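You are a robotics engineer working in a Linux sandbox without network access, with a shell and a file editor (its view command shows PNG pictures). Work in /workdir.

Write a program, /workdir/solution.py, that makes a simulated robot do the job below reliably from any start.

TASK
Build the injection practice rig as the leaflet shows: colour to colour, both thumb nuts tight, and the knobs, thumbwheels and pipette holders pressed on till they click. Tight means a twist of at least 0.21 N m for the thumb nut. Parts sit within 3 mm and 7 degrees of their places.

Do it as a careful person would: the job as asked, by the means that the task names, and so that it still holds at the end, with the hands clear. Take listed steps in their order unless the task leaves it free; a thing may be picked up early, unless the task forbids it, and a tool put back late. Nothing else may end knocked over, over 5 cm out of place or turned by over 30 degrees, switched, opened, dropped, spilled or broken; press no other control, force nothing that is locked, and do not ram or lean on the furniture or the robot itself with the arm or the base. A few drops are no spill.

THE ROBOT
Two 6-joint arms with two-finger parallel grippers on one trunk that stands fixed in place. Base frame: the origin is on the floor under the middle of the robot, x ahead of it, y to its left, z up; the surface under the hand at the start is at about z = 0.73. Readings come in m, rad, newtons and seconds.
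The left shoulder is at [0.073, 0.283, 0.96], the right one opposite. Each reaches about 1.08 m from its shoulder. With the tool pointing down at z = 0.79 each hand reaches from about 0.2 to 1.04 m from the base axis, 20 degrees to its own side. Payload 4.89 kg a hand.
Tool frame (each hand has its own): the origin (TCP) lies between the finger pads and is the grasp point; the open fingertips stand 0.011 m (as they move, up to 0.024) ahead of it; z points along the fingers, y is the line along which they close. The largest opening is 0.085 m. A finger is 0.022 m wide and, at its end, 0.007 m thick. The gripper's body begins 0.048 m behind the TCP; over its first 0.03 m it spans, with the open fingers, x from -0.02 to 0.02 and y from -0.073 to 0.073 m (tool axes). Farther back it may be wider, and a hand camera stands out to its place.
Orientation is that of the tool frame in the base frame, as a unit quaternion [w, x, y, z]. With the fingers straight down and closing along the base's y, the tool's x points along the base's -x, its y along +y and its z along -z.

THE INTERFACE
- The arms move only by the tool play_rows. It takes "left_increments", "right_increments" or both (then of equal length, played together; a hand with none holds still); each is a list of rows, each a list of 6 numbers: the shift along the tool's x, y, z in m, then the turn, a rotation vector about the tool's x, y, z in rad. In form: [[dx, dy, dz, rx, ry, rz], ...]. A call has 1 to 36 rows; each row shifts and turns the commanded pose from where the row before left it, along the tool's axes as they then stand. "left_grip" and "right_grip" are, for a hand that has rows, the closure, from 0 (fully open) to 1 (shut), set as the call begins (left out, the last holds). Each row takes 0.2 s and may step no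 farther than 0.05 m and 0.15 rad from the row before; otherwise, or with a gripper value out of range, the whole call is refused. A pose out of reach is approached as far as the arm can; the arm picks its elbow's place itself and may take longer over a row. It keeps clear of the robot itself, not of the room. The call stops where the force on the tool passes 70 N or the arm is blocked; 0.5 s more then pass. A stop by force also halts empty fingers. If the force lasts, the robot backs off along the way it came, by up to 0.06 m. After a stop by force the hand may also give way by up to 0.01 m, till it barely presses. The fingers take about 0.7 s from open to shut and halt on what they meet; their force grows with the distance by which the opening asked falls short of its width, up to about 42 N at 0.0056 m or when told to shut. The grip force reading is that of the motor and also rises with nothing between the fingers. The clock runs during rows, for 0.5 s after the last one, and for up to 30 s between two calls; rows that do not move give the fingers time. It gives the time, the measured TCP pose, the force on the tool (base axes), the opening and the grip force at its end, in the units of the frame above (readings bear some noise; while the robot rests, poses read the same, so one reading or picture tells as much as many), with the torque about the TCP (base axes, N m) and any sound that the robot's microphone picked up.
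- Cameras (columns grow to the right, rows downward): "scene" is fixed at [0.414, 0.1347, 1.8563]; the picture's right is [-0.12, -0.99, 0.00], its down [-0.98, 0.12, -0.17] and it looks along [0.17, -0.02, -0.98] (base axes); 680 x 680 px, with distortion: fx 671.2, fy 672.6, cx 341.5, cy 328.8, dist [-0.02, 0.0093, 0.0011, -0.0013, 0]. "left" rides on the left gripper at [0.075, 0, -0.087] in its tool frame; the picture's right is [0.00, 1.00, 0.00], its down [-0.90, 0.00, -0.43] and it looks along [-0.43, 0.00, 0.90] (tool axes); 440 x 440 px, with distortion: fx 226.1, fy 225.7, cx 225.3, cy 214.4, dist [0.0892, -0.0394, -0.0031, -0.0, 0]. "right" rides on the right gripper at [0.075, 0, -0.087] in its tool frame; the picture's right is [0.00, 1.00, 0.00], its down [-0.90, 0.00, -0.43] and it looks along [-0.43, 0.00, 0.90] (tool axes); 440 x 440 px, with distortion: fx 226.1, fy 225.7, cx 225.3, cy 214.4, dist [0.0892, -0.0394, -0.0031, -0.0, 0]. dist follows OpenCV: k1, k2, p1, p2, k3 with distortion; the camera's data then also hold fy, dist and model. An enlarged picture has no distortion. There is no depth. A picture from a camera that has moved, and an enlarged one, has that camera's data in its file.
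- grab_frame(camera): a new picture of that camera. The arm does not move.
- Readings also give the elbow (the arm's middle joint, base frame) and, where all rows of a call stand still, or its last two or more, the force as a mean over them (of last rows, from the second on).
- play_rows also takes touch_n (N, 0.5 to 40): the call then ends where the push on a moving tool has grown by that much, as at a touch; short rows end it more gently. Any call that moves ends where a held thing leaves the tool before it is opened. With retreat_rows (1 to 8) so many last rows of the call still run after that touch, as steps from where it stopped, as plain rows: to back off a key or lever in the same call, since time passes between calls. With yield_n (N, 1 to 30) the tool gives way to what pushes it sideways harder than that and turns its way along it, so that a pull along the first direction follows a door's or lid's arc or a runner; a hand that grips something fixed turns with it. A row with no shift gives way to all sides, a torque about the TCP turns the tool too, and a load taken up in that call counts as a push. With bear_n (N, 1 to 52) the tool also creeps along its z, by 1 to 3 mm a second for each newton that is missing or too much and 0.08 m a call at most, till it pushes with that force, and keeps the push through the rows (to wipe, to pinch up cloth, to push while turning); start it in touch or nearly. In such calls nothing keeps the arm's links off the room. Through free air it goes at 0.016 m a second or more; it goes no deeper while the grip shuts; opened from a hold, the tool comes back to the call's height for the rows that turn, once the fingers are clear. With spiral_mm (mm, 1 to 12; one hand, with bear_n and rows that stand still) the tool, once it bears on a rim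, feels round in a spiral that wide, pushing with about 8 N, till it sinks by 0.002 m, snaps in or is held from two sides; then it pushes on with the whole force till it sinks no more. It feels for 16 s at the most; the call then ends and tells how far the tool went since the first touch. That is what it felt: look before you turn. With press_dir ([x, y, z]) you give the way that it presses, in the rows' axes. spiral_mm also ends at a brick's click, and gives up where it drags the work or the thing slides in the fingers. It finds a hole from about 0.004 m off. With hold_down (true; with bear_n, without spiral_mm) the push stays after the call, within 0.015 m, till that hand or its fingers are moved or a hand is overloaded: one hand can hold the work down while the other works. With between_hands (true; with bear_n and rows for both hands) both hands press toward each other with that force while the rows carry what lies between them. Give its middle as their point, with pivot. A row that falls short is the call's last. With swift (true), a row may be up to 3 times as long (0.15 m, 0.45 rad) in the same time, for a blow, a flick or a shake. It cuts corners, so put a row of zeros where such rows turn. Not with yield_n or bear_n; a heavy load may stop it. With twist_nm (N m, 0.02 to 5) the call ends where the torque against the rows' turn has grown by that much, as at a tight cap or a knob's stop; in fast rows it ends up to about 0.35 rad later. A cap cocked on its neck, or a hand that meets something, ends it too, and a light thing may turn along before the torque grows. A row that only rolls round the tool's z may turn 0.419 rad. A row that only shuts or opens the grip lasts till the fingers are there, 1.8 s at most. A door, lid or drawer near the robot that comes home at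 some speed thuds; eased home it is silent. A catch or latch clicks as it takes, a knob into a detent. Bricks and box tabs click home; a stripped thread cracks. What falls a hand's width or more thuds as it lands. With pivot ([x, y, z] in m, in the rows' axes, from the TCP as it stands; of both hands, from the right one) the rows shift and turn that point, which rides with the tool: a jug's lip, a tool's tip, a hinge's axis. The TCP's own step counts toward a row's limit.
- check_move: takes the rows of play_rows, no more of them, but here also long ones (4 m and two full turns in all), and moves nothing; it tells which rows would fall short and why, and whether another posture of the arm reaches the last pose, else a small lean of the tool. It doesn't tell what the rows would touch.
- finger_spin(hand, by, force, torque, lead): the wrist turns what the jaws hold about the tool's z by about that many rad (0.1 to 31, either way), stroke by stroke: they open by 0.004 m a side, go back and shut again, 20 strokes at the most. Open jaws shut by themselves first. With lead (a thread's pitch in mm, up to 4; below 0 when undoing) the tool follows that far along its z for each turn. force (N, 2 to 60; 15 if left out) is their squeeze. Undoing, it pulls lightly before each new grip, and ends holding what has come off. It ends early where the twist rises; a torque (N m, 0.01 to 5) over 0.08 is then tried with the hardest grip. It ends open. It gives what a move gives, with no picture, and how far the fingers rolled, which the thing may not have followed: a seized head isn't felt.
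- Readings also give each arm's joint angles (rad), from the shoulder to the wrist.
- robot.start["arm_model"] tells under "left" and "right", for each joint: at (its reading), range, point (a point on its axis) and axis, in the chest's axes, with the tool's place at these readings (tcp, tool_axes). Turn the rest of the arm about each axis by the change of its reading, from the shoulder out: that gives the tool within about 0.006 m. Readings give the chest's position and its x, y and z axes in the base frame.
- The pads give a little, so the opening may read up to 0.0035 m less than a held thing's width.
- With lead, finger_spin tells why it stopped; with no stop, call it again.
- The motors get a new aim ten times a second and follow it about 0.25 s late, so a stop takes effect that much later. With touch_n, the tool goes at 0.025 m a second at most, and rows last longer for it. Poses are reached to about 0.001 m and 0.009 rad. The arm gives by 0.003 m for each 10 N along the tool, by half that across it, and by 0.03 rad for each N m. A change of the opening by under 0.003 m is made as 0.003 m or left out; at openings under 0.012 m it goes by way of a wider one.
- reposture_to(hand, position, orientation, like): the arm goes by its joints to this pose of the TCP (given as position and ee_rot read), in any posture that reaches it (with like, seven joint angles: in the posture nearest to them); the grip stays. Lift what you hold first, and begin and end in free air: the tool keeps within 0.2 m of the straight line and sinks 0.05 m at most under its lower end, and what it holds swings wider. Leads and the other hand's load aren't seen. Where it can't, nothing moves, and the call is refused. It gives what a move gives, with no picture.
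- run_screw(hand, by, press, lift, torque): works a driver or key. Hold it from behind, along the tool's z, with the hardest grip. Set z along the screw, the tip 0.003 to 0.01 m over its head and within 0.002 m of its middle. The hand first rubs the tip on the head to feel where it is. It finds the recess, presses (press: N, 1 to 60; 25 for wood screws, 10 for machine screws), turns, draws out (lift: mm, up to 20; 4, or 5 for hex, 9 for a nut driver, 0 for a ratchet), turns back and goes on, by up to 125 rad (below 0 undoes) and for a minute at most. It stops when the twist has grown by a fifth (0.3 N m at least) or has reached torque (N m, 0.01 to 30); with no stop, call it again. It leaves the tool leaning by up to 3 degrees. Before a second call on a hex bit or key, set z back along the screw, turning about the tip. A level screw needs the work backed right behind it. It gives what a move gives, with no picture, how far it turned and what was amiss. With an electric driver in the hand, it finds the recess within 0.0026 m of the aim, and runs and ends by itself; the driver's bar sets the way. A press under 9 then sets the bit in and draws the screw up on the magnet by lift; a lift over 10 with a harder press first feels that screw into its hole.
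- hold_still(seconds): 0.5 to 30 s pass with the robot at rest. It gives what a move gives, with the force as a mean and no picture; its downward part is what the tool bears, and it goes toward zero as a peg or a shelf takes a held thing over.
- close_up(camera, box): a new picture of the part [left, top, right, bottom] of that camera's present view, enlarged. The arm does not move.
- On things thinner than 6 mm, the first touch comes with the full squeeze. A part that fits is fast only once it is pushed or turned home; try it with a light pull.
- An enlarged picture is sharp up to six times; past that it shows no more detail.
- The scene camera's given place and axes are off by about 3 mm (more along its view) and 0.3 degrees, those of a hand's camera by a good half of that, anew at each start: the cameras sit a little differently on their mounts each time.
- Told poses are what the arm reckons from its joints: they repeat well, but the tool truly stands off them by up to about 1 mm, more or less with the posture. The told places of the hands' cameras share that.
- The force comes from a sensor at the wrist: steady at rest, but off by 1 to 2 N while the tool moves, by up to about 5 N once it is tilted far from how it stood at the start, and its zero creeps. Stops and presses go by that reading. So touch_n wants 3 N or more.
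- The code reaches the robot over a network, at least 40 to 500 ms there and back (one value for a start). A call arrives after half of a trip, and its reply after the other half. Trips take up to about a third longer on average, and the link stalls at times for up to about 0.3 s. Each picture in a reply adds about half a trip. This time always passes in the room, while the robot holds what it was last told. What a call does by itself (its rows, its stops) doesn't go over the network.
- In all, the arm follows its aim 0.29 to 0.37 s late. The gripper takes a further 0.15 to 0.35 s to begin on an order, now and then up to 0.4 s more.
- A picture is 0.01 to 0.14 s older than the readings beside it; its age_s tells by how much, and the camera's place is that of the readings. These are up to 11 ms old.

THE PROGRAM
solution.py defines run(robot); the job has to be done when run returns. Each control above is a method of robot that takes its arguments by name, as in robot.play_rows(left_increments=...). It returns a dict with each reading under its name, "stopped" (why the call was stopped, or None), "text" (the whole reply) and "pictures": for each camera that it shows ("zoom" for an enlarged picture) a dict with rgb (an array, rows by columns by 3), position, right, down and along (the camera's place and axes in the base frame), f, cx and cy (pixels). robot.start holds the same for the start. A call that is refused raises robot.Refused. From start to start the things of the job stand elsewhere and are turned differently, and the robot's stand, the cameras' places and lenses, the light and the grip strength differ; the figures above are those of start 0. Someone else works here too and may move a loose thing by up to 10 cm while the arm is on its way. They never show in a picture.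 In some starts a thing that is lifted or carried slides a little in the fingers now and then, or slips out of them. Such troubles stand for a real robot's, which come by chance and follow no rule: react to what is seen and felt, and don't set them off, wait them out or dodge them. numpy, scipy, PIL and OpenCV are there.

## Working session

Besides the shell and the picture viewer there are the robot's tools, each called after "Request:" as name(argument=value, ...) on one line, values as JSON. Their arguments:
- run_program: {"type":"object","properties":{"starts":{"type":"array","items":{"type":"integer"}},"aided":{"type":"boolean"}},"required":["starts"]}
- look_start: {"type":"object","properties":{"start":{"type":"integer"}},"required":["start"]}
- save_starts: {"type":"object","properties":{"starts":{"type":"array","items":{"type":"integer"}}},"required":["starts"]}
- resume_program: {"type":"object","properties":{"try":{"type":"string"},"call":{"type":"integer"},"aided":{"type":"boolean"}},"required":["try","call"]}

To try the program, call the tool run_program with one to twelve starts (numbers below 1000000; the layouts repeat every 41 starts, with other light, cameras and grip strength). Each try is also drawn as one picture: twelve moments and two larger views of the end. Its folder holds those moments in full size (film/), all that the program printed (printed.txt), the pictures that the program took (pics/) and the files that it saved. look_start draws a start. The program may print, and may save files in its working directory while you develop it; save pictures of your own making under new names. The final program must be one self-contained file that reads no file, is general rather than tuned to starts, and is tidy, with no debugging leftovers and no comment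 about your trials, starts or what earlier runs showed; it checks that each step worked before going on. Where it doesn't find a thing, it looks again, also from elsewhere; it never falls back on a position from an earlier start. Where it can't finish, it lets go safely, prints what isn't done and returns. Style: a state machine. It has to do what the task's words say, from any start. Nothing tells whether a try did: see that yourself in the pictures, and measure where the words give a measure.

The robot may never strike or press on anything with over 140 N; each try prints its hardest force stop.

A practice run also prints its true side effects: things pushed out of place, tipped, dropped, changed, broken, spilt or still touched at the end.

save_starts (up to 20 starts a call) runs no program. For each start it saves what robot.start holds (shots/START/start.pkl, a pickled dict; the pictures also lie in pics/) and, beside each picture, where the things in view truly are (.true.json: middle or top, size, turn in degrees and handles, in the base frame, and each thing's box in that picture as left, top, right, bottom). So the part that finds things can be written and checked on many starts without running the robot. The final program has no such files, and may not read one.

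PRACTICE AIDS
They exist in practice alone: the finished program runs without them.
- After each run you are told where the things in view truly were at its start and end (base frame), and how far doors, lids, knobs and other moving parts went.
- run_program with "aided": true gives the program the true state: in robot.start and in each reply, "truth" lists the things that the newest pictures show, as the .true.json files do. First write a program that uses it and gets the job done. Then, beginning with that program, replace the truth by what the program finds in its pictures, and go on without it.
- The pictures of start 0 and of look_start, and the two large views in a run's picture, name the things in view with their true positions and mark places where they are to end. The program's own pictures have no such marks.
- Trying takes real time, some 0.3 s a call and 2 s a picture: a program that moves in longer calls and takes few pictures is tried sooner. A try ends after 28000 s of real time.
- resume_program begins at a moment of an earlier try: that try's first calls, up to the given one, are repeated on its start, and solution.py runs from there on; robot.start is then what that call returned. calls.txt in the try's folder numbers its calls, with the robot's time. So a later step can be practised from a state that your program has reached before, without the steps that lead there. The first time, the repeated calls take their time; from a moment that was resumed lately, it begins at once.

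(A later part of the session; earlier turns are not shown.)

View /workdir/tmp/a.png

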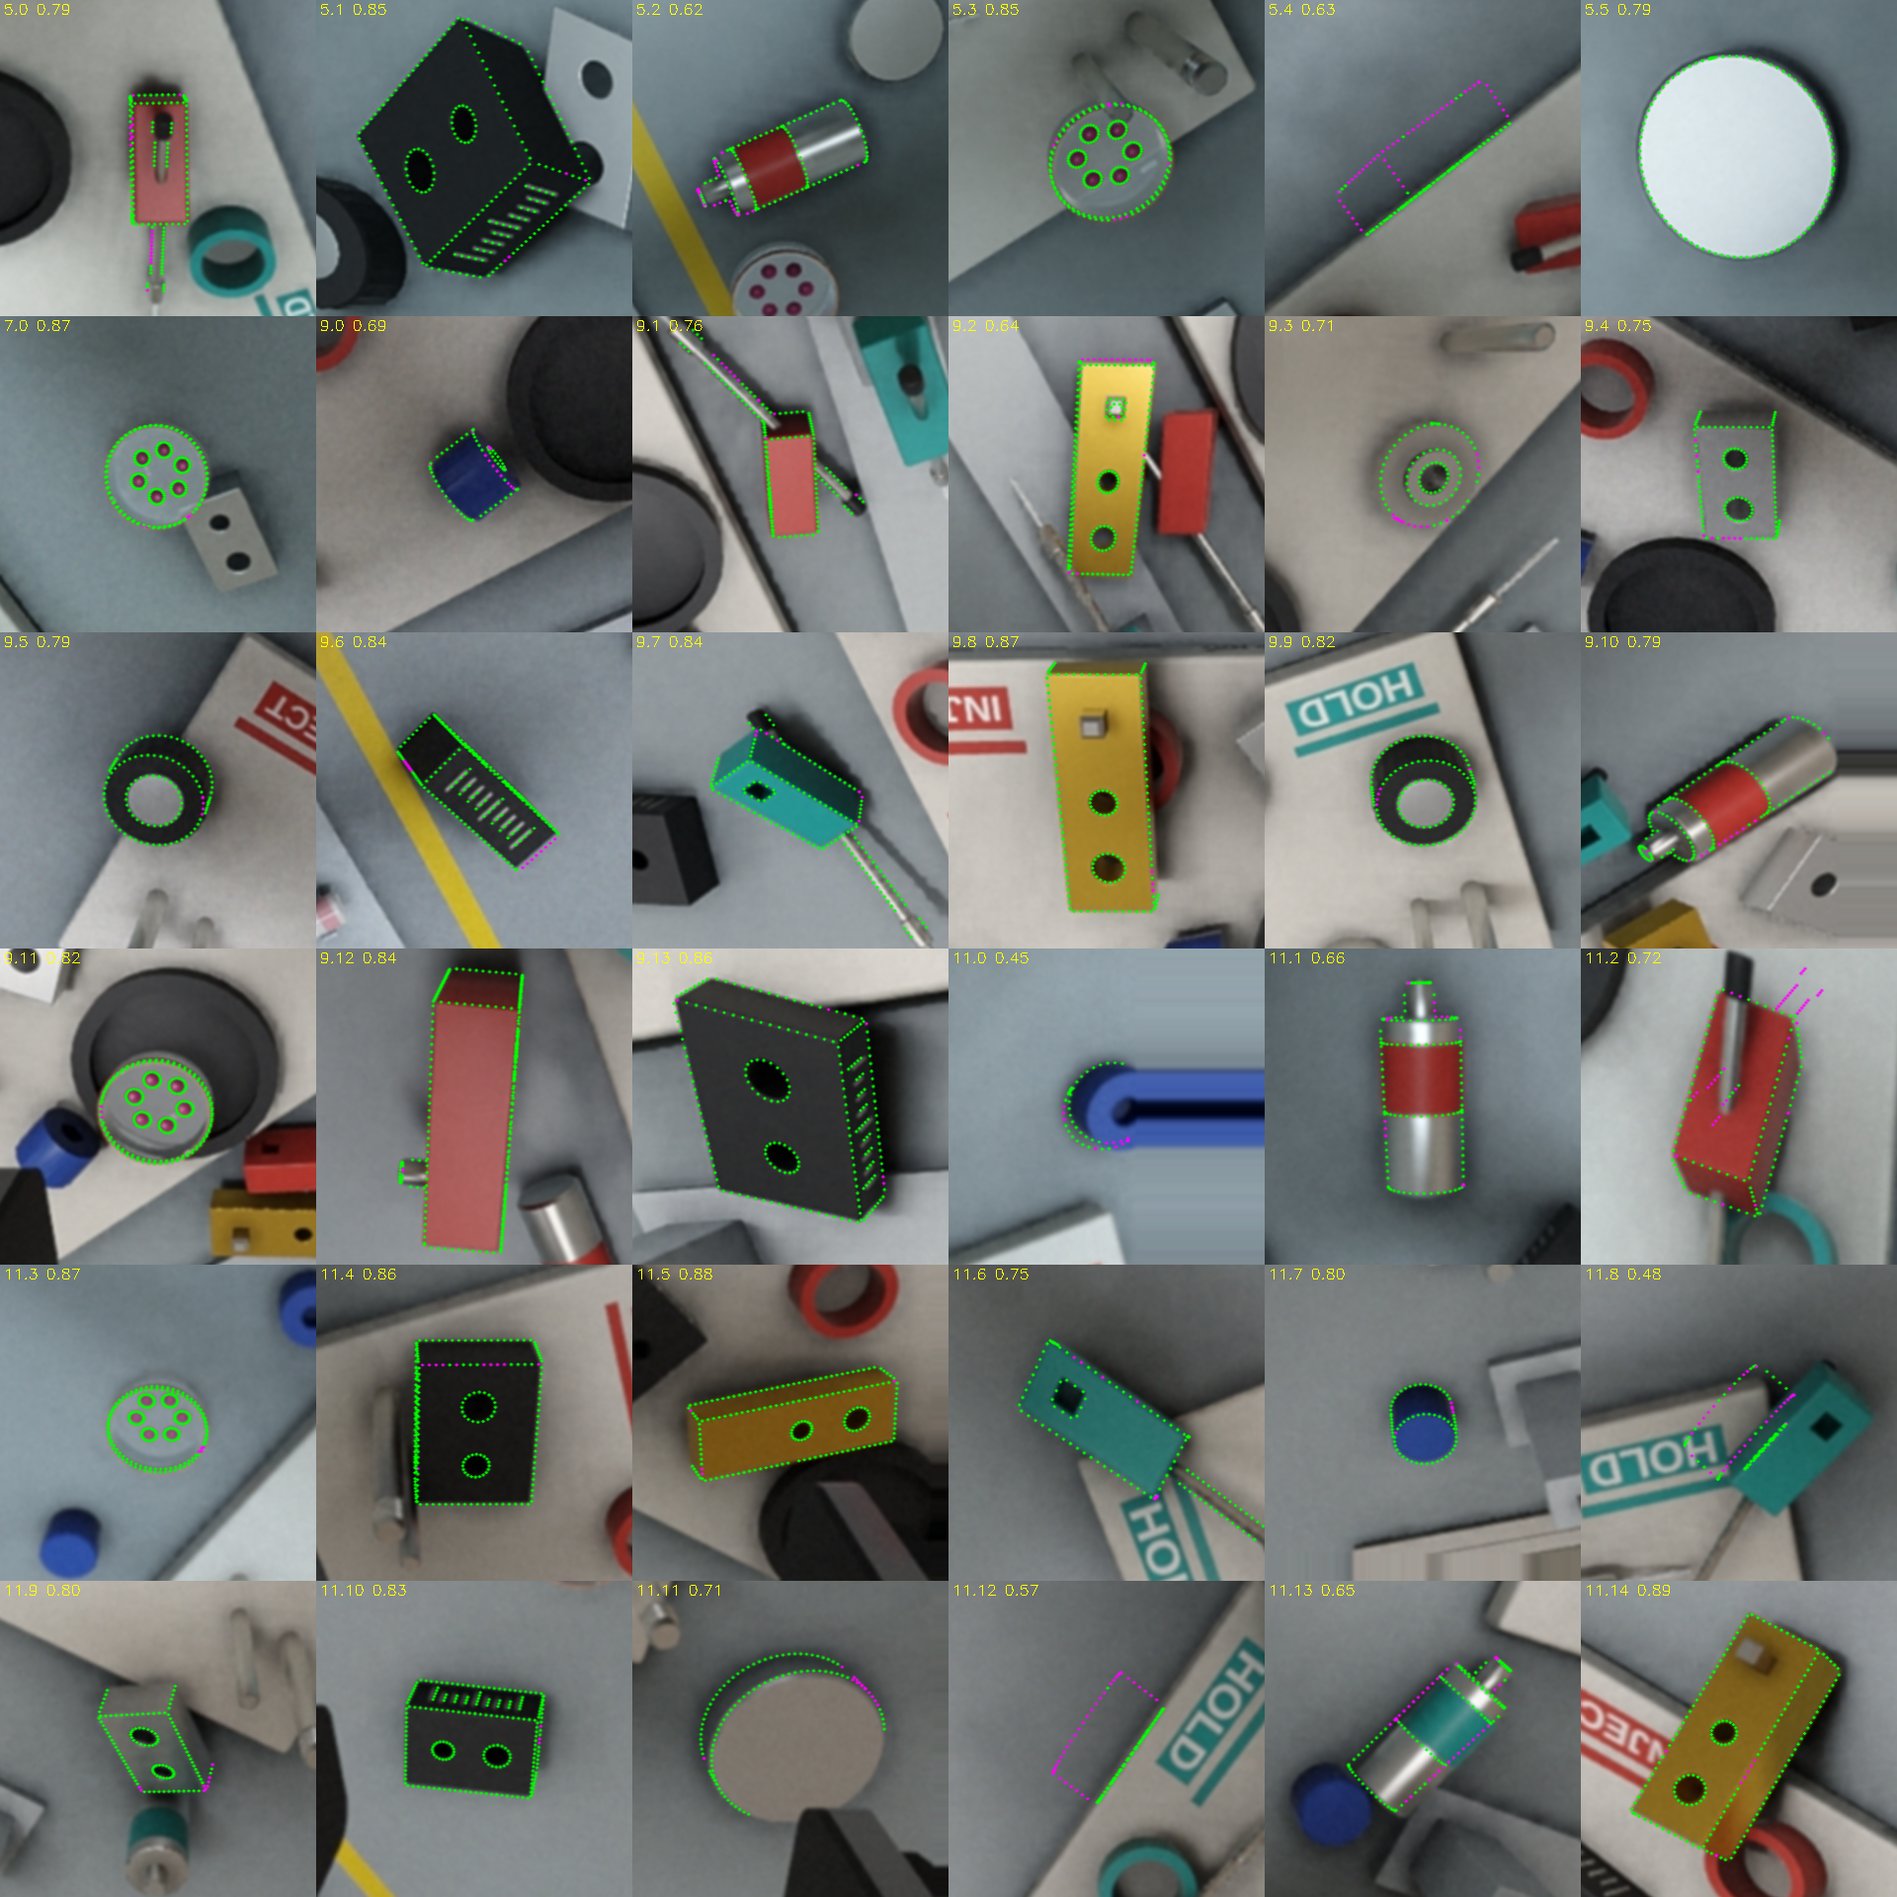

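```bash
cd /workdir && wc -l src/*.py dev/*.py && cat src/0*.py src/10_geom.py src/20_shape.py 2>/dev/null
```

```text
    74 src/10_geom.py
   107 src/20_shape.py
   204 src/25_kit.py
   325 src/30_vision.py
   178 src/40_arm.py
   102 src/50_room.py
   444 src/60_job.py
    13 dev/cam0.py
    23 dev/colstat.py
    28 dev/core.py
     7 dev/dropdata.py
     4 dev/ed.py
    81 dev/hook.py
    44 dev/lib0.py
    26 dev/m_base.py
    17 dev/m_holder.py
    52 dev/m_parts.py
    80 dev/measure.py
    17 dev/mosaic.py
    14 dev/resume.py
    14 dev/t_bench.py
    46 dev/t_drop.py
    15 dev/t_hand.py
    13 dev/t_leaf.py
    17 dev/t_plan.py
    15 dev/t_plan2.py
    18 dev/t_search.py
    14 dev/tri.py
    73 dev/x_drop.py
    22 dev/x_probe.py
    38 dev/x_slip.py
    25 dev/x_survey.py
    33 dev/x_wall.py
  2183 total
import collections
import functools
import itertools

import cv2
import numpy as np
from scipy.spatial.transform import Rotation

MM = 0.001
DEG = np.pi / 180
BENCH_Z = 0.73
inv = np.linalg.inv
norm = np.linalg.norm


# ---------------------------------------------------------------- poses (4 x 4 matrices)

def pose(x=0.0, y=0.0, z=0.0, yaw=0.0):
    c, s = np.cos(yaw), np.sin(yaw)
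    return np.array([[c, -s, 0, x], [s, c, 0, y], [0, 0, 1, z], [0, 0, 0, 1.0]])


def twist(six):
    """The pose that a shift and a rotation vector stand for."""
    out = np.eye(4)
    out[:3, :3] = cv2.Rodrigues(np.array(six[3:], float))[0]
    out[:3, 3] = six[:3]
    return out


def untwist(frame):
    return np.r_[frame[:3, 3], Rotation.from_matrix(frame[:3, :3]).as_rotvec()]


def pitch(angle):
    return twist([0, 0, 0, 0, angle, 0])


def upended(up):
    """The shortest turn that makes this direction point up."""
    axis = np.array([up[1], -up[0] - 1e-9, 0])
    return twist([0, 0, 0, *(axis / norm(axis) * np.arctan2(norm(axis), up[2]))])


def about(point, turn):
    return pose(*point) @ turn @ pose(*-np.asarray(point))


def raised(frame, height):
    return pose(z=height) @ frame


def apply(frame, points):
    return np.asarray(points) @ frame[:3, :3].T + frame[:3, 3]


def yaw_of(frame):
    return np.arctan2(frame[1, 0], frame[0, 0])


def wrap(angle):
    return (angle + np.pi) % (2 * np.pi) - np.pi


def apart(a, b):
    """Level distance between two poses."""
    return norm(a[:2, 3] - b[:2, 3])


def lean_of(frame):
    return np.arccos(np.clip(frame[2, 2], -1, 1))


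DOWN = np.diag([1.0, -1.0, -1.0, 1.0])


# ---------------------------------------------------------------- shapes

class Shape:
    """A rigid thing as edges, round rods, solids and coloured spots. It is built in mm, with z up from its foot."""

    def __init__(self, step=2.0):
        self.step = step
        self.points, self.tangents = np.zeros((0, 3)), np.zeros((0, 3))
        self.rods, self.solids, self.hulls, self.spots = [], [], [], []
        self.skin, self.middle = np.zeros((0, 3)), np.zeros(3)
        self.radius, self.clear = 0.0, False

    def add(self, points, tangents):
        self.points = np.vstack([self.points, points * MM])
        self.tangents = np.vstack([self.tangents, tangents])

    def along(self, a, b):
        a, b = np.array(a, float), np.array(b, float)
        count = max(2, int(norm(b - a) / self.step + 0.37))
        return a + np.outer((np.arange(count) + 0.5) / count, b - a), (b - a) / norm(b - a)

    def line(self, a, b):
        points, way = self.along(a, b)
        self.add(points, np.tile(way, (len(points), 1)))

    def rectangle(self, x0, x1, y0, y1, z):
        corners = [(x0, y0, z), (x1, y0, z), (x1, y1, z), (x0, y1, z)]
        for a, b in zip(corners, corners[1:] + corners[:1]):
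            self.line(a, b)

    def circle(self, x, y, z, radius):
        count = max(20, int(2 * np.pi * radius / self.step + 0.37))
        a = np.arange(count) * 2 * np.pi / count
        self.add(np.c_[x + radius * np.cos(a), y + radius * np.sin(a), z + 0 * a],
                 np.c_[-np.sin(a), np.cos(a), 0 * a])

    def rod(self, a, b, radius):
        points, way = self.along(a, b)
        self.rods.append((points * MM, way, radius * MM))

    def solid(self, is_round, middle, half, slant, grain):
        """A box or an upright drum, slanted about its y axis, with points spread over its surface."""
        frame, half = pose(*np.multiply(middle, MM)) @ pitch(slant), np.abs(half) * MM
        grid = np.stack(np.meshgrid(*[np.linspace(-1, 1, int(2 * h / MM / grain) + 2) for h in half]), -1).reshape(-1, 3)
        grid = grid[np.abs(grid).max(1) > 0.999]
        if is_round:
            grid[:, :2] /= np.maximum(norm(grid[:, :2], axis=1, keepdims=True), 1)
        self.solids.append((is_round, inv(frame), half))
        self.hulls.append(apply(frame, grid * half))
        self.skin = np.vstack(self.hulls)
        self.middle = self.hulls[0].mean(0)
        self.radius = norm(self.skin[:, :2], axis=1).max()

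    def box(self, x0, x1, y0, y1, z0, z1, slant=0.0):
        low, high = np.array([x0, y0, z0]), np.array([x1, y1, z1])
        self.solid(False, (low + high) / 2, (high - low) / 2, slant, 4 * self.step)

    def drum(self, x, y, radius, z0, z1, slant=0.0):
        self.solid(True, (x, y, (z0 + z1) / 2), (radius, radius, (z1 - z0) / 2), slant, 4 * self.step)

    def spot(self, colour, points):
        self.spots.append((colour, np.array(points, float) * MM))

    def outline(self, eye):
        """Edge points and their tangents, as seen from a place in the shape's own frame."""
        points, tangents = [self.points], [self.tangents]
        for axis, way, radius in self.rods:
            out = eye - axis[0]
            out = out - way * (out @ way)
            near = min(radius / max(norm(out), 1e-6), 1.0)
            out /= max(norm(out), 1e-6)
            for side in (1, -1):
                points.append(axis + radius * (near * out + side * np.sqrt(1 - near ** 2) * np.cross(way, out)))
                tangents.append(np.tile(way, (len(axis), 1)))
        return np.vstack(points), np.vstack(tangents)

    def hides(self, eye, points, grow):
        """Which of the points lie behind one of the solids, these grown by so much."""
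        hidden = np.zeros(len(points), bool)
        for is_round, inward, half in () if self.clear else self.solids:
            start, ray, half = apply(inward, eye), (points - eye) @ inward[:3, :3].T + 1e-12, half + grow
            a, b = (-half - start) / ray, (half - start) / ray
            enter, leave = np.maximum(np.minimum(a, b).max(1), 0), np.minimum(np.maximum(a, b).min(1), 1)
            if is_round:
                square = (ray[:, :2] ** 2).sum(1)
                middle = -ray[:, :2] @ start[:2] / square
                chord = np.sqrt(np.maximum(middle ** 2 - (start[:2] @ start[:2] - half[0] ** 2) / square, 0))
                enter, leave = np.maximum(enter, middle - chord), np.minimum(leave, middle + chord)
            hidden |= enter < leave
        return hidden

    def distance(self, points):
        """How far the nearest of the points is from the solids; below zero inside."""
        least = 1.0
        for is_round, inward, half in self.solids:
            local = np.abs(apply(inward, points))
            if is_round:
                local[:, 0], local[:, 1] = np.hypot(local[:, 0], local[:, 1]), 0
            out = local - half
            least = min(least, (norm(np.maximum(out, 0), axis=1) + np.minimum(out.max(1), 0)).min())
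        return least


def around(radius, z, count=8, x=0.0, y=0.0):
    return [(x + radius * np.cos(a), y + radius * np.sin(a), z) for a in np.arange(count) * 2 * np.pi / count]
```

```bash
cd /workdir && cat src/25_kit.py
```

```text
# ---------------------------------------------------------------- the things of the kit and of the room, in mm

SIDES = {"teal": -1, "red": 1}


def block(length, width, height, colour, bevel=0.2, holes=()):
    shape = Shape()
    x, y = length / 2, width / 2
    for z, inset in ((0, 0), (height, bevel)):
        shape.rectangle(inset - x, x - inset, inset - y, y - inset, z)
        for hole_x, hole_y, radius in holes:
            shape.circle(hole_x, hole_y, z, radius)
    for corner in itertools.product((-x, x), (-y, y)):
        shape.line((*corner, 1), (*corner, height - 1))
    shape.box(-x, x, -y, y, 0, height)
    shape.spot(colour, list(itertools.product((4 - x, 0, x - 4), (4 - y, y - 4), [0.6 * height])))
    return shape


def puck(radius, height, colour, top, foot=0.0, bore=0.0):
    shape = Shape()
    shape.circle(0, 0, height, top)
    shape.circle(0, 0, foot + 0.5, radius)
    if bore:
        shape.circle(0, 0, 0, bore)
    shape.rod((0, 0, foot + 2), (0, 0, height - 2), radius)
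    shape.drum(0, 0, radius, foot, height - 0.5)
    shape.spot(colour, around(radius - 4, 0.6 * height))
    return shape


def add_pin(shape, x, y, radius, foot, top):
    shape.circle(x, y, top, radius - 0.95)
    shape.rod((x, y, foot + 1), (x, y, top - 2), radius)
    shape.drum(x, y, radius, foot, top - 1)


def base_shape():
    shape = Shape(4.0)
    shape.rectangle(-161.7, 161.7, -69.7, 69.7, 15.2)
    shape.box(-161.7, 161.7, -69.7, 69.7, 0, 15.2)
    shape.circle(0, 30, 23.6, 35.86)
    shape.circle(0, 30, 23.6, 29.5)
    shape.circle(0, 30, 15.2, 35.9)
    shape.drum(0, 30, 35.86, 15, 23.6)
    shape.spot("black", around(32.5, 23, 8, 0, 30))
    for colour, side in SIDES.items():
        for radius, z in ((15.4, 29.5), (11.46, 29.5), (15.4, 15.2)):
            shape.circle(70 * side, -42, z, radius)
        shape.drum(70 * side, -42, 15.4, 15, 29.5)
        shape.rectangle(103 * side, 147 * side, -62.6, -49.7, 15.6)
        shape.rectangle(100 * side, 150 * side, -46.1, -42.1, 15.6)
        add_pin(shape, 140 * side, 30, 4, 20, 93)
        add_pin(shape, 120 * side, 30, 3, 20, 79.1)
        shape.spot(colour, [(x * side, y, 15.6) for x in (106, 125, 144) for y in (-61, -44)])
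    return shape


def insert_shape():
    shape = puck(29, 14, "grey", 28.8)
    shape.circle(0, 0, 14, 19.7)
    shape.circle(0, 0, 11, 14.9)
    return shape


def dish_shape():
    shape = Shape()
    shape.circle(0, 0, 12, 18.9)
    shape.circle(0, 0, 10, 18.9)
    for x, y, z in around(9, 2.2, 6):
        shape.circle(x, y, z, 2.95)
    shape.drum(0, 0, 19, 0, 12)
    shape.clear = True
    shape.spot("pink", around(9, 3, 6))
    return shape


def fine_shape():
    shape = block(48, 36, 18, "black", holes=[(10, 0, 4.96), (-10, 0, 4.03)])
    for x, y in itertools.product(range(-16, 17, 4), (-18, 18)):
        shape.line((x + 0.4, y, 13), (x + 0.4, y, 7 if x % 16 else 3))
    return shape


def nut_shape():
    shape = puck(14.8, 16, "grey", 14, foot=3, bore=4.3)
    shape.circle(0, 0, 0, 8)
    shape.drum(0, 0, 8, 0, 3)
    return shape


def coarse_shape(colour):
    side = SIDES[colour]
    shape = block(50, 70, 22, colour, holes=[(9 * side, 17, 4.7), (-11 * side, 17, 3.83)])
    add_pin(shape, 9 * side, -19, 4, 22, 31)
    return shape


def gold_shape():
    shape = block(70, 24, 12, "gold", holes=[(21, 0, 4.6), (1, 0, 3.7)])
    shape.rectangle(-26, -20, -3, 3, 18.5)
    shape.rectangle(-24.85, -21.15, -1.85, 1.85, 20)
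    shape.box(-26, -20, -3, 3, 12, 18.5)
    return shape


def wheel_shape():
    shape = puck(16.8, 16, "black", 16, bore=4.5)
    shape.circle(0, 0, 16, 8.95)
    return shape


def barrel_shape(colour):
    shape = Shape()
    for z, radius in ((0.5, 10.9), (21.6, 10.9), (40, 10.9), (46, 10.15)):
        shape.circle(0, 0, z, radius)
    shape.rod((0, 0, 2), (0, 0, 44), 10.9)
    shape.drum(0, 0, 10.9, 0, 45.3)
    add_pin(shape, 0, 0, 4, 46, 55)
    shape.spot(colour, around(11, 26, 12) + around(11, 35, 12))
    return shape


def holder_shape(colour):
    """The block with the pipette that slants down through it towards +x."""
    shape = block(40, 18, 16, colour, bevel=0.25)
    shape.rectangle(-13.5, -6.5, -3.5, 3.5, 0)
    slant = 37 * DEG
    for first, last, radius in ((-17, -4, 2), (-26, -20, 2.9), (24, 55, 2), (60, 66, 3), (68, 94, 0.8)):
        a, b = (np.array([4 + d * np.cos(slant), 0, 16 - d * np.sin(slant)]) for d in (first, last))
        if radius > 1:
            shape.rod(a, b, radius)
        shape.solid(True, (a + b) / 2, (radius, radius, (last - first) / 2), np.pi / 2 + slant, 6)
    return shape


def rack_shape():
    shape = Shape(4.0)
    shape.rectangle(-125, 125, -20, 20, 3)
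    shape.box(-125, 125, -20, 20, 0, 3)
    for side in SIDES.values():
        shape.box(95 * side, 121 * side, -13, 13, 0, 58)
    return shape


def bench_shape():
    """The work place, from the yellow line's front end; x runs to the back and y to the left."""
    shape = Shape(12.0)
    shape.line((0, -200, 0), (0, 800, 0))
    shape.line((0, 800, 0), (800, 800, 0))
    for y in (-5, 5):
        shape.line((5, y, 0), (795, y, 0))
    shape.spot("gold", [(x, 0, 0) for x in range(10, 800, 20)])
    return shape


def leaflet_shape():
    """The leaflet on its stand, from the middle of its lower edge; it leans back along x."""
    shape = Shape(8.0)
    shape.line((0, -211, 2), (0, 211, 2))
    for y in (-211, 211):
        shape.line((0, y, 2), (154, y, 259))
    shape.solid(False, (79, 0, 129), (2, 211, 151), np.arctan2(154, 259), 200)
    shape.box(0, 160, -211, 211, 0, 3)
    return shape


class Kind:
    """A sort of thing.

    face: the height at which it is sought; turn: the yaw after which it looks alike; cell: the grain of that search.
    widths: across it, by the yaw of the camera's side in its frame (a single number if it is round).
    grip: the fingertips' height over its foot; depth: how far it goes onto its place; fix: how it is made fast.
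    """

    def __init__(self, name, shape, face, turn, cell=1.5, widths=None, grip=3, depth=0, fix="set"):
        self.name, self.shape, self.fix = name, shape, fix
        self.face, self.turn, self.cell = face * MM, turn * DEG, cell * MM
        self.grip, self.depth = grip * MM, depth * MM
        self.is_round = np.isscalar(widths)
        if self.is_round:
            self.widths = {yaw * DEG: widths * MM for yaw in range(0, 360, 15)}
        elif widths:
            self.widths = {(yaw + flip) * DEG: width * MM for yaw, width in widths.items() for flip in (0, 180)}


BENCH = Kind("bench", bench_shape(), 0, 360, 6)
LEAFLET = Kind("leaflet", leaflet_shape(), 2, 360, 4)
BASE = Kind("base", base_shape(), 17, 360, 4)
RACK = Kind("rack", rack_shape(), 3, 180, 3)
INSERT = Kind("stage insert", insert_shape(), 13, 0, widths=58, grip=6, depth=4.6)
DISH = Kind("dish", dish_shape(), 13, 60, widths=38, grip=5, depth=4)
RISER = Kind("riser", block(44, 26, 14, "grey", 0.4, [(10, 0, 4.88), (-10, 0, 3.99)]), 13, 180,
             widths={0: 26, 90: 44}, grip=8, depth=78)
FINE = Kind("fine drive", fine_shape(), 17, 180, widths={0: 36, 90: 48}, grip=4, depth=42)
GOLD = Kind("gold arm", gold_shape(), 13, 360, widths={0: 24, 90: 70}, depth=24)
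NUT = Kind("thumb nut", nut_shape(), 17, 0, widths=30, depth=12, fix="screw")
KNOB = Kind("knob", puck(11.8, 18, "blue", 11.4, bore=4.5), 17, 0, widths=24, grip=4, depth=9, fix="press")
WHEEL = Kind("thumbwheel", wheel_shape(), 17, 0, widths=34, depth=9, fix="press")
COARSE = {c: Kind(c + " coarse drive", coarse_shape(c), 22, 360, widths={0: 70, 90: 50}, grip=5, depth=64) for c in SIDES}
BARREL = {c: Kind(c + " barrel", barrel_shape(c), 46, 0, widths=22, grip=24, depth=14) for c in SIDES}
HOLDER = {c: Kind(c + " pipette holder", holder_shape(c), 16, 180, widths={0: 18}, depth=8, fix="press") for c in SIDES}
```

```bash
cd /workdir && cat src/30_vision.py
```

```text
# ---------------------------------------------------------------- pictures

HUES = {"red": 30, "gold": 80, "teal": 200, "blue": 253, "pink": -20}


def likeness(rgb, colour):
    """How well pixels match a named colour, from 0 to 1."""
    red, green, blue = np.moveaxis(rgb, -1, 0)
    value = np.maximum(np.maximum(red, green), blue)
    a, b = (red - green) / (value + 10), ((red + green) / 2 - blue) / (value + 10)
    vivid = np.clip((np.hypot(a, b) - 0.16) / 0.12, 0, 1)
    if colour == "grey":
        return (1 - vivid) * np.clip((value - 50) / 30, 0, 1)
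    if colour == "black":
        return (1 - vivid) * np.clip((140 - value) / 50, 0, 1)
    return vivid * np.clip((30 - np.abs(wrap(np.arctan2(b, a) - HUES[colour] * DEG)) / DEG) / 12, 0, 1)


def camera_pose(picture):
    frame = pose(*picture["position"])
    frame[:3, :3] = Rotation.from_matrix(np.stack([picture[k] for k in ("right", "down", "along")], 1)).as_matrix()
    return frame


def sample(image, pixels):
    pixels = pixels.astype(np.float32)
    return cv2.remap(image, pixels[..., 0], pixels[..., 1], cv2.INTER_LINEAR, borderMode=cv2.BORDER_REPLICATE)


class View:
    """An undistorted picture, the place of its camera, and the shapes that rode in front of it."""

    def __init__(self, picture, arm=None, riders=()):
        self.told, self.arm, self.riders = camera_pose(picture), arm, list(riders)
        self.f, self.centre = picture["f"], np.array([picture["cx"], picture["cy"]])
        self.image = cv2.GaussianBlur(picture["rgb"].astype(np.float32), (0, 0), 0.7)
        self.size = len(self.image)
        self.cache = {}

    @property
    def camera(self):
        return self.told @ self.arm.correction if self.arm else self.told

    def project(self, points):
        seen = apply(inv(self.camera), points)
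        depth = np.maximum(seen[:, 2], 1e-3)
        return seen[:, :2] / depth[:, None] * self.f + self.centre, depth

    def rays(self, pixels):
        return np.concatenate([(pixels - self.centre) / self.f, np.ones(pixels.shape[:-1] + (1,))], -1)

    def shows(self, points, blockers, own=()):
        """Which of the points are in the picture, and hidden neither by the blockers nor by their own shape."""
        eye = self.camera[:3, 3]
        pixels, depth = self.project(points)
        shown = (depth > 0.02) & (pixels > 5).all(1) & (pixels < self.size - 6).all(1)
        for screens, grow in ((own, -0.00015), (self.riders, 0.0005), (blockers, 0.0005)):
            for shape, frame in screens:
                if shown.any():
                    inward = inv(frame)
                    shown[shown] = ~shape.hides(apply(inward, eye), apply(inward, points[shown]), grow)
        return shown

    def edges(self, shape, frame, reach, blockers):
        """Seeks the picture's edge within reach of each edge point of a shape.

        Gives the points, the way in which they would move across their edges (pixels per m), the offsets
        found (pixels), the clearness of each edge (0 to 1) and the picture's scale.
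        """
        camera = self.camera
        points, tangents = shape.outline(apply(inv(frame), camera[:3, 3]))
        shown = self.shows(apply(frame, points), blockers, [(shape, frame)])
        if shown.sum() < 4:
            return None
        points, tangents = apply(frame, points[shown]), tangents[shown] @ frame[:3, :3].T
        pixels, depth = self.project(points)
        along = self.project(points + 1e-4 * tangents)[0] - pixels
        along /= norm(along, axis=1, keepdims=True) + 1e-12
        across = np.c_[-along[:, 1], along[:, 0]]
        scale = self.f / np.median(depth)
        span = int(max(2, np.ceil(reach * scale)))
        steps = np.arange(-span - 2, span + 3)
        line = pixels[:, None] + steps[:, None] * across[:, None]
        profile = sum(sample(self.image, line + k * along[:, None]) for k in (-1.5, 0, 1.5)) / 3
        slope = norm(profile[:, 2:] - profile[:, :-2], axis=2) / (profile.mean((1, 2))[:, None] + 25)
        a, b, c = slope[:, :-2], slope[:, 1:-1], slope[:, 2:]
        merit = np.where((b >= a) & (b > c), b / (b + 0.15), 0) * np.exp(-(steps[2:-2] / (span + 1)) ** 2)
        best = np.arange(len(merit)), merit.argmax(1)
        a, b, c = a[best], b[best], c[best]
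        offset = np.clip(steps[2:-2][best[1]] + 0.5 * (a - c) / np.minimum(a - 2 * b + c, -1e-6), -span - 1, span + 1)
        clear = np.clip((b - 0.025) / 0.07, 0, 1) * (merit[best] > 0) * (1 - (offset / (span + 1)) ** 2) ** 2
        ways = np.c_[across * self.f, -(across * (pixels - self.centre)).sum(1)] / depth[:, None] @ camera[:3, :3].T
        return points, ways, offset, clear, scale

    def field(self, name, cell):
        """One feature for the search, smoothed to a cell's width and halved in size."""
        if name not in self.cache:
            self.cache[name] = self.feature(name)
        if (name, cell) not in self.cache:
            ray = self.camera[:3, :3] @ self.rays(np.full(2, self.size / 2))
            width = max(0.4 * cell * self.f * max(-ray[2], 0.3) / (self.camera[2, 3] - BENCH_Z), 0.5)
            self.cache[name, cell] = cv2.GaussianBlur(self.cache[name], (0, 0), width) * np.float32(5 * width if name == "edges" else 1)
        return self.cache[name, cell]

    def feature(self, name):
        half = (self.size // 2,) * 2
        if name == "open":
            grid = np.stack(np.meshgrid(*[(np.arange(44) + 0.5) * self.size / 44] * 2), -1).reshape(-1, 2)
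            far, eye = apply(self.camera, self.rays(grid)), self.camera[:3, 3]
            hidden = far[:, 2] > eye[2] - 0.3
            for shape, frame in self.riders:
                hidden |= shape.hides(apply(inv(frame), eye), apply(inv(frame), far), 0.001)
            return cv2.resize((~hidden).reshape(44, 44).astype(np.float32), half)
        if name != "edges":
            return likeness(cv2.resize(self.image, half, interpolation=cv2.INTER_AREA), name)
        smooth = cv2.GaussianBlur(self.image, (0, 0), 0.7)
        gx, gy = cv2.Sobel(smooth, -1, 1, 0, scale=0.25), cv2.Sobel(smooth, -1, 0, 1, scale=0.25)
        xx, xy, yy = (gx * gx).sum(2), (gx * gy).sum(2), (gy * gy).sum(2)
        strength = np.sqrt(xx + yy) / (smooth.mean(2) + 25)
        angle = 0.5 * np.arctan2(2 * xy, xx - yy)
        across = np.stack([np.cos(angle), np.sin(angle)], -1)
        grid = np.stack(np.meshgrid(*[np.arange(self.size, dtype=np.float32)] * 2), -1)
        crest = (strength >= sample(strength, grid + across)) & (strength > sample(strength, grid - across))
        normal = np.dstack([across * self.f, -(across * (grid - self.centre)).sum(2)]) @ self.camera[:2, :3].T
        double = 2 * np.arctan2(normal[..., 1], normal[..., 0])
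        amount = crest * np.clip((strength - 0.015) / 0.08, 0, 1)
        edges = np.dstack([amount * np.cos(double), amount * np.sin(double)]).astype(np.float32)
        return cv2.resize(edges, half, interpolation=cv2.INTER_AREA)


# ---------------------------------------------------------------- finding and measuring

class Layer:
    """Several views laid over each other on one level plane, as a square map in which shapes are sought."""

    def __init__(self, views, middle, half, cell):
        self.views, self.cell = views, cell
        self.size = 2 * int(half / cell) + 1
        self.corner = np.array(middle) - np.array([1, 1, 0]) * (self.size // 2) * cell
        self.maps = {}

    def map(self, name):
        if name not in self.maps:
            total, weights = 0.0, 1e-3
            for view in self.views:
                inward = inv(view.camera)
                lens = np.array([[view.f, 0, view.centre[0] - 0.5], [0, view.f, view.centre[1] - 0.5], [0, 0, 2]])
                warp = lens @ np.c_[inward[:3, :2] * self.cell, apply(inward, self.corner)]
                weight, value = (cv2.warpPerspective(view.field(n, self.cell), warp, (self.size, self.size),
                                                     flags=cv2.INTER_LINEAR | cv2.WARP_INVERSE_MAP) for n in ("open", name))
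                weight = weight[..., None] ** 2
                total, weights = total + weight * np.atleast_3d(value), weights + weight
            mean = total / weights
            self.maps[name] = mean / np.maximum(norm(mean, axis=2, keepdims=True), 1)
        return self.maps[name]

    def headings(self):
        """For each of eight headings, a map of how clearly an edge runs that way."""
        edges = self.map("edges")
        return [-edges[..., 0] * np.float32(np.cos(a)) - edges[..., 1] * np.float32(np.sin(a)) for a in np.arange(8) * np.pi / 4]

    def search(self, kind, count, yaws=None):
        """The likeliest poses of a kind whose face lies in this layer."""
        shape = kind.shape
        on_face = (np.abs(shape.points[:, 2] - kind.face) < 1.7 * self.cell) & (np.abs(shape.tangents[:, 2]) < 0.1)
        keep = np.flatnonzero(on_face)[::max(1, on_face.sum() // 60)]
        points, headings = shape.points[keep], np.arctan2(shape.tangents[keep, 1], shape.tangents[keep, 0])
        spots = [(c, p) for c, group in shape.spots for p in group if abs(p[2] - kind.face) < 0.0105]
        extent = norm(shape.points[:, :2], axis=1).max()
        margin = int(extent / self.cell) + 2

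        def padded(image, share):
            return np.pad((image * share * 20000).astype(np.int16), margin)

        share = (0.65 if spots else 1.0) / len(points)
        bins = [padded(image, share) for image in self.headings()]
        colours = {c: padded(self.map(c)[..., 0], 0.35 / len(spots)) for c in {c for c, _ in spots}}
        if yaws is None:
            yaws = np.linspace(0, kind.turn, int(kind.turn * extent / (2 * self.cell)) + 1, endpoint=False)
        best, best_yaw = np.zeros((self.size, self.size), np.int16), np.zeros((self.size, self.size), np.float32)
        for yaw in yaws:
            score = np.zeros_like(best)
            images = [bins[i] for i in np.rint((headings + yaw) * 8 / np.pi).astype(int) % 8] + [colours[c] for c, _ in spots]
            cells = np.rint(apply(pose(yaw=yaw), [*points, *(p for _, p in spots)]) / self.cell).astype(int) + margin
            for image, (x, y, _) in zip(images, cells):
                score += image[y:y + self.size, x:x + self.size]
            best_yaw[score > best] = yaw
            np.maximum(best, score, out=best)
        found = []
        for _ in range(count):
            y, x = np.unravel_index(best.argmax(), best.shape)
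            if best[y, x] > 4000:
                found.append((pose(*(self.corner + (x * self.cell, y * self.cell, -kind.face)), best_yaw[y, x]), best[y, x] / 20000))
            cv2.circle(best, (int(x), int(y)), 6, 0, -1)
        return found


class Pile:
    """Layers at all heights over one patch, and the relief of the known things on it: for a shape that may lie anyhow."""

    def __init__(self, views, shape, middle, half, known, cell=0.002):
        self.shape, self.cell = shape, cell
        self.margin = int(norm(shape.skin - shape.middle, axis=1).max() / cell) + 2
        self.count = 2 * int(half / cell) + 1
        half = (self.count // 2 + self.margin + 0.5) * cell
        self.ground = Layer(views, (*middle[:2], BENCH_Z), half, cell)
        self.relief = self.relief_of(known)
        self.colours = sorted({colour for colour, _ in shape.spots})
        self.maps = np.zeros((int(0.15 / cell), 8 + len(self.colours), *self.relief.shape), np.int8)
        for level, maps in enumerate(self.maps):
            layer = Layer(views, (*middle[:2], BENCH_Z + level * cell), half, cell)
            maps[:] = 100 * np.array(layer.headings() + [layer.map(colour)[..., 0] for colour in self.colours])

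    def relief_of(self, known):
        """The height, in cells, at which a thing would come to lie on each cell; it passes under what overhangs."""
        relief = np.zeros((self.ground.size,) * 2, np.int16)
        hulls = [(apply(frame, hull) - self.ground.corner) / self.cell for shape, frame in known for hull in shape.hulls]
        for hull in sorted(hulls, key=lambda h: h[:, 2].min()):
            outline = cv2.convexHull(np.rint(hull[:, :2]).astype(np.int32))
            top = cv2.fillConvexPoly(np.zeros_like(relief), outline, round(hull[:, 2].max()))
            np.maximum(relief, top, out=relief, where=relief > hull[:, 2].min() - 0.016 / self.cell)
        return relief

    def template(self, up):
        """With this direction of the shape up, from its middle: edges that show from above, their headings, and its underside."""
        shape, turn = self.shape, upended(up)[:3, :3]
        eye = shape.middle + 0.3 * np.asarray(up)
        points, tangents = shape.outline(eye)
        keep = np.flatnonzero(~shape.hides(eye, points, -0.00015) & (np.abs(tangents @ up) < 0.75))
        keep = keep[np.linspace(0, len(keep) - 1, 48).astype(int)]
        tangents = tangents[keep] @ turn.T
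        under = shape.skin[~shape.hides(2 * shape.middle - eye, shape.skin, -0.0005)]
        under = (under[::len(under) // 70 + 1] - shape.middle) @ turn.T
        under[:, :2] *= np.maximum(1 - self.cell / (norm(under[:, :2], axis=1, keepdims=True) + 1e-9), 0)
        return (points[keep] - shape.middle) @ turn.T, np.arctan2(tangents[:, 1], tangents[:, 0]), under

    def search(self, ups, turns=30, count=1, height=None):
        """For each direction that may be up and each turn, the likeliest places; its middle rests on the relief or is at a given height."""
        size, margin, cell = self.ground.size, self.margin, self.cell
        rows, columns = np.mgrid[:self.count, :self.count] + margin
        stride = self.maps[0].size
        flat = np.pad(self.maps.ravel(), (margin * stride, 2 * margin * stride))
        found = []
        for up in ups:
            points, headings, under = self.template(up)
            spots = apply(upended(up), np.vstack([group for _, group in self.shape.spots]) - self.shape.middle)
            colours = [8 + self.colours.index(colour) for colour, group in self.shape.spots for _ in group]
            for yaw in np.arange(turns) * 2 * np.pi / turns:
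                turn = pose(yaw=yaw)
                level = np.full(rows.shape, 0 if height is None else round((height - BENCH_Z) / cell), np.int16)
                for x, y, z in np.rint(apply(turn, under) / cell).astype(int).tolist() if height is None else ():
                    np.maximum(level, self.relief[y + margin:, x + margin:][:self.count, :self.count] - z, out=level)
                cells = (level.astype(int) * stride + (rows - margin) * size + columns - margin).ravel()
                channels = np.r_[np.rint((headings + yaw) * 8 / np.pi).astype(int) % 8, colours]
                starts = (np.rint(apply(turn, np.vstack([points, spots])) / cell).astype(int) + margin) @ (1, size, stride)
                votes = np.array([flat[start:].take(cells, mode="clip") for start in starts + channels * size ** 2])
                score = sum(share / len(part) * part.sum(0, np.int16) for share, part in zip((0.007, 0.003), np.split(votes, [len(points)])))
                score = score.reshape(rows.shape)
                for _ in range(count):
                    y, x = np.unravel_index(score.argmax(), score.shape)
                    place = self.ground.corner + cell * np.array([x + margin, y + margin, level[y, x]])
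                    found.append((score[y, x], pose(*place, yaw) @ upended(up) @ pose(*-self.shape.middle)))
                    cv2.circle(score, (int(x), int(y)), 8, 0, -1)
        return sorted(found, key=lambda f: -f[0])


def fit(views, shape, frame, spread, reaches, blockers=(), axes=None):
    """Moves a shape till its edges lie on those of the views. Spread tells, in mm and degrees about the axes, how far it may be off."""
    axes = frame if axes is None else axes
    stiffness = np.diag(1 / (np.array(spread) * np.repeat([MM, DEG], 3)) ** 2)
    change, moved = np.zeros(6), frame
    for reach in reaches:
        normal, pull = stiffness.copy(), -stiffness @ change
        for view in views:
            seen = view.edges(shape, moved, reach * MM, blockers)
            if seen:
                slopes, offset, weight = equations(seen, axes)
                normal += slopes.T @ (slopes * weight[:, None])
                pull += slopes.T @ (weight * offset)
        change = change + np.linalg.solve(normal, pull)
        moved = axes @ twist(change) @ inv(axes) @ frame
    return moved


def equations(seen, axes):
    """For edges that were seen: how they move with a shift and turn about the axes, how far they are off, and their weights."""
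    points, ways, offset, clear, scale = seen
    ways = ways @ axes[:3, :3]
    weight = clear / (0.5 + (0.00015 * scale) ** 2) * min(1, 30 / (clear.sum() + 1))
    return np.c_[ways, np.cross(apply(inv(axes), points), ways)], offset, weight


def agreement(views, shape, frame, blockers=(), reach=0.6):
    """How well the views bear a pose out: by its edges, by its colours (both 0 to 1), and how many edge points showed."""
    clear, colours = [[]], [[]]
    for view in views:
        seen = view.edges(shape, frame, reach * MM, blockers)
        if seen:
            clear.append(seen[3])
            for colour, points in shape.spots:
                points = points[view.shows(apply(frame, points), blockers)]
                if len(points):
                    colours.append(likeness(sample(view.image, view.project(apply(frame, points))[0][None])[0], colour))
    clear, colours = np.concatenate(clear), np.concatenate(colours)
    return clear.sum() / (len(clear) + 5), (colours.sum() + 0.05) / (len(colours) + 0.1), len(clear)


def calibrate(arm, views, shape, frame, blockers=()):
    """Finds how a hand's camera truly sits, together with the pose of a thing that it saw from several sides."""
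    stiffness = 1 / (np.array([20, 20, 0.001, 0.02, 0.02, 5, 2, 2, 2, 0.25, 0.25, 0.25]) * np.repeat([MM, DEG] * 2, 3)) ** 2
    change, first = np.r_[np.zeros(6), untwist(arm.correction)], frame
    for reach in (5, 4, 3, 2, 1.5, 1, 0.7, 0.7):
        normal, pull = np.diag(stiffness), -stiffness * change
        for view in views:
            seen = view.edges(shape, frame, reach * MM, blockers)
            if seen:
                slopes, offset, weight = equations(seen, frame)
                slopes = np.c_[slopes, -equations(seen, view.camera)[0]]
                normal += slopes.T @ (slopes * weight[:, None])
                pull += slopes.T @ (weight * offset)
        change = change + np.linalg.solve(normal, pull)
        frame, arm.correction = first @ twist(change[:6]), twist(change[6:])
    return frame
```

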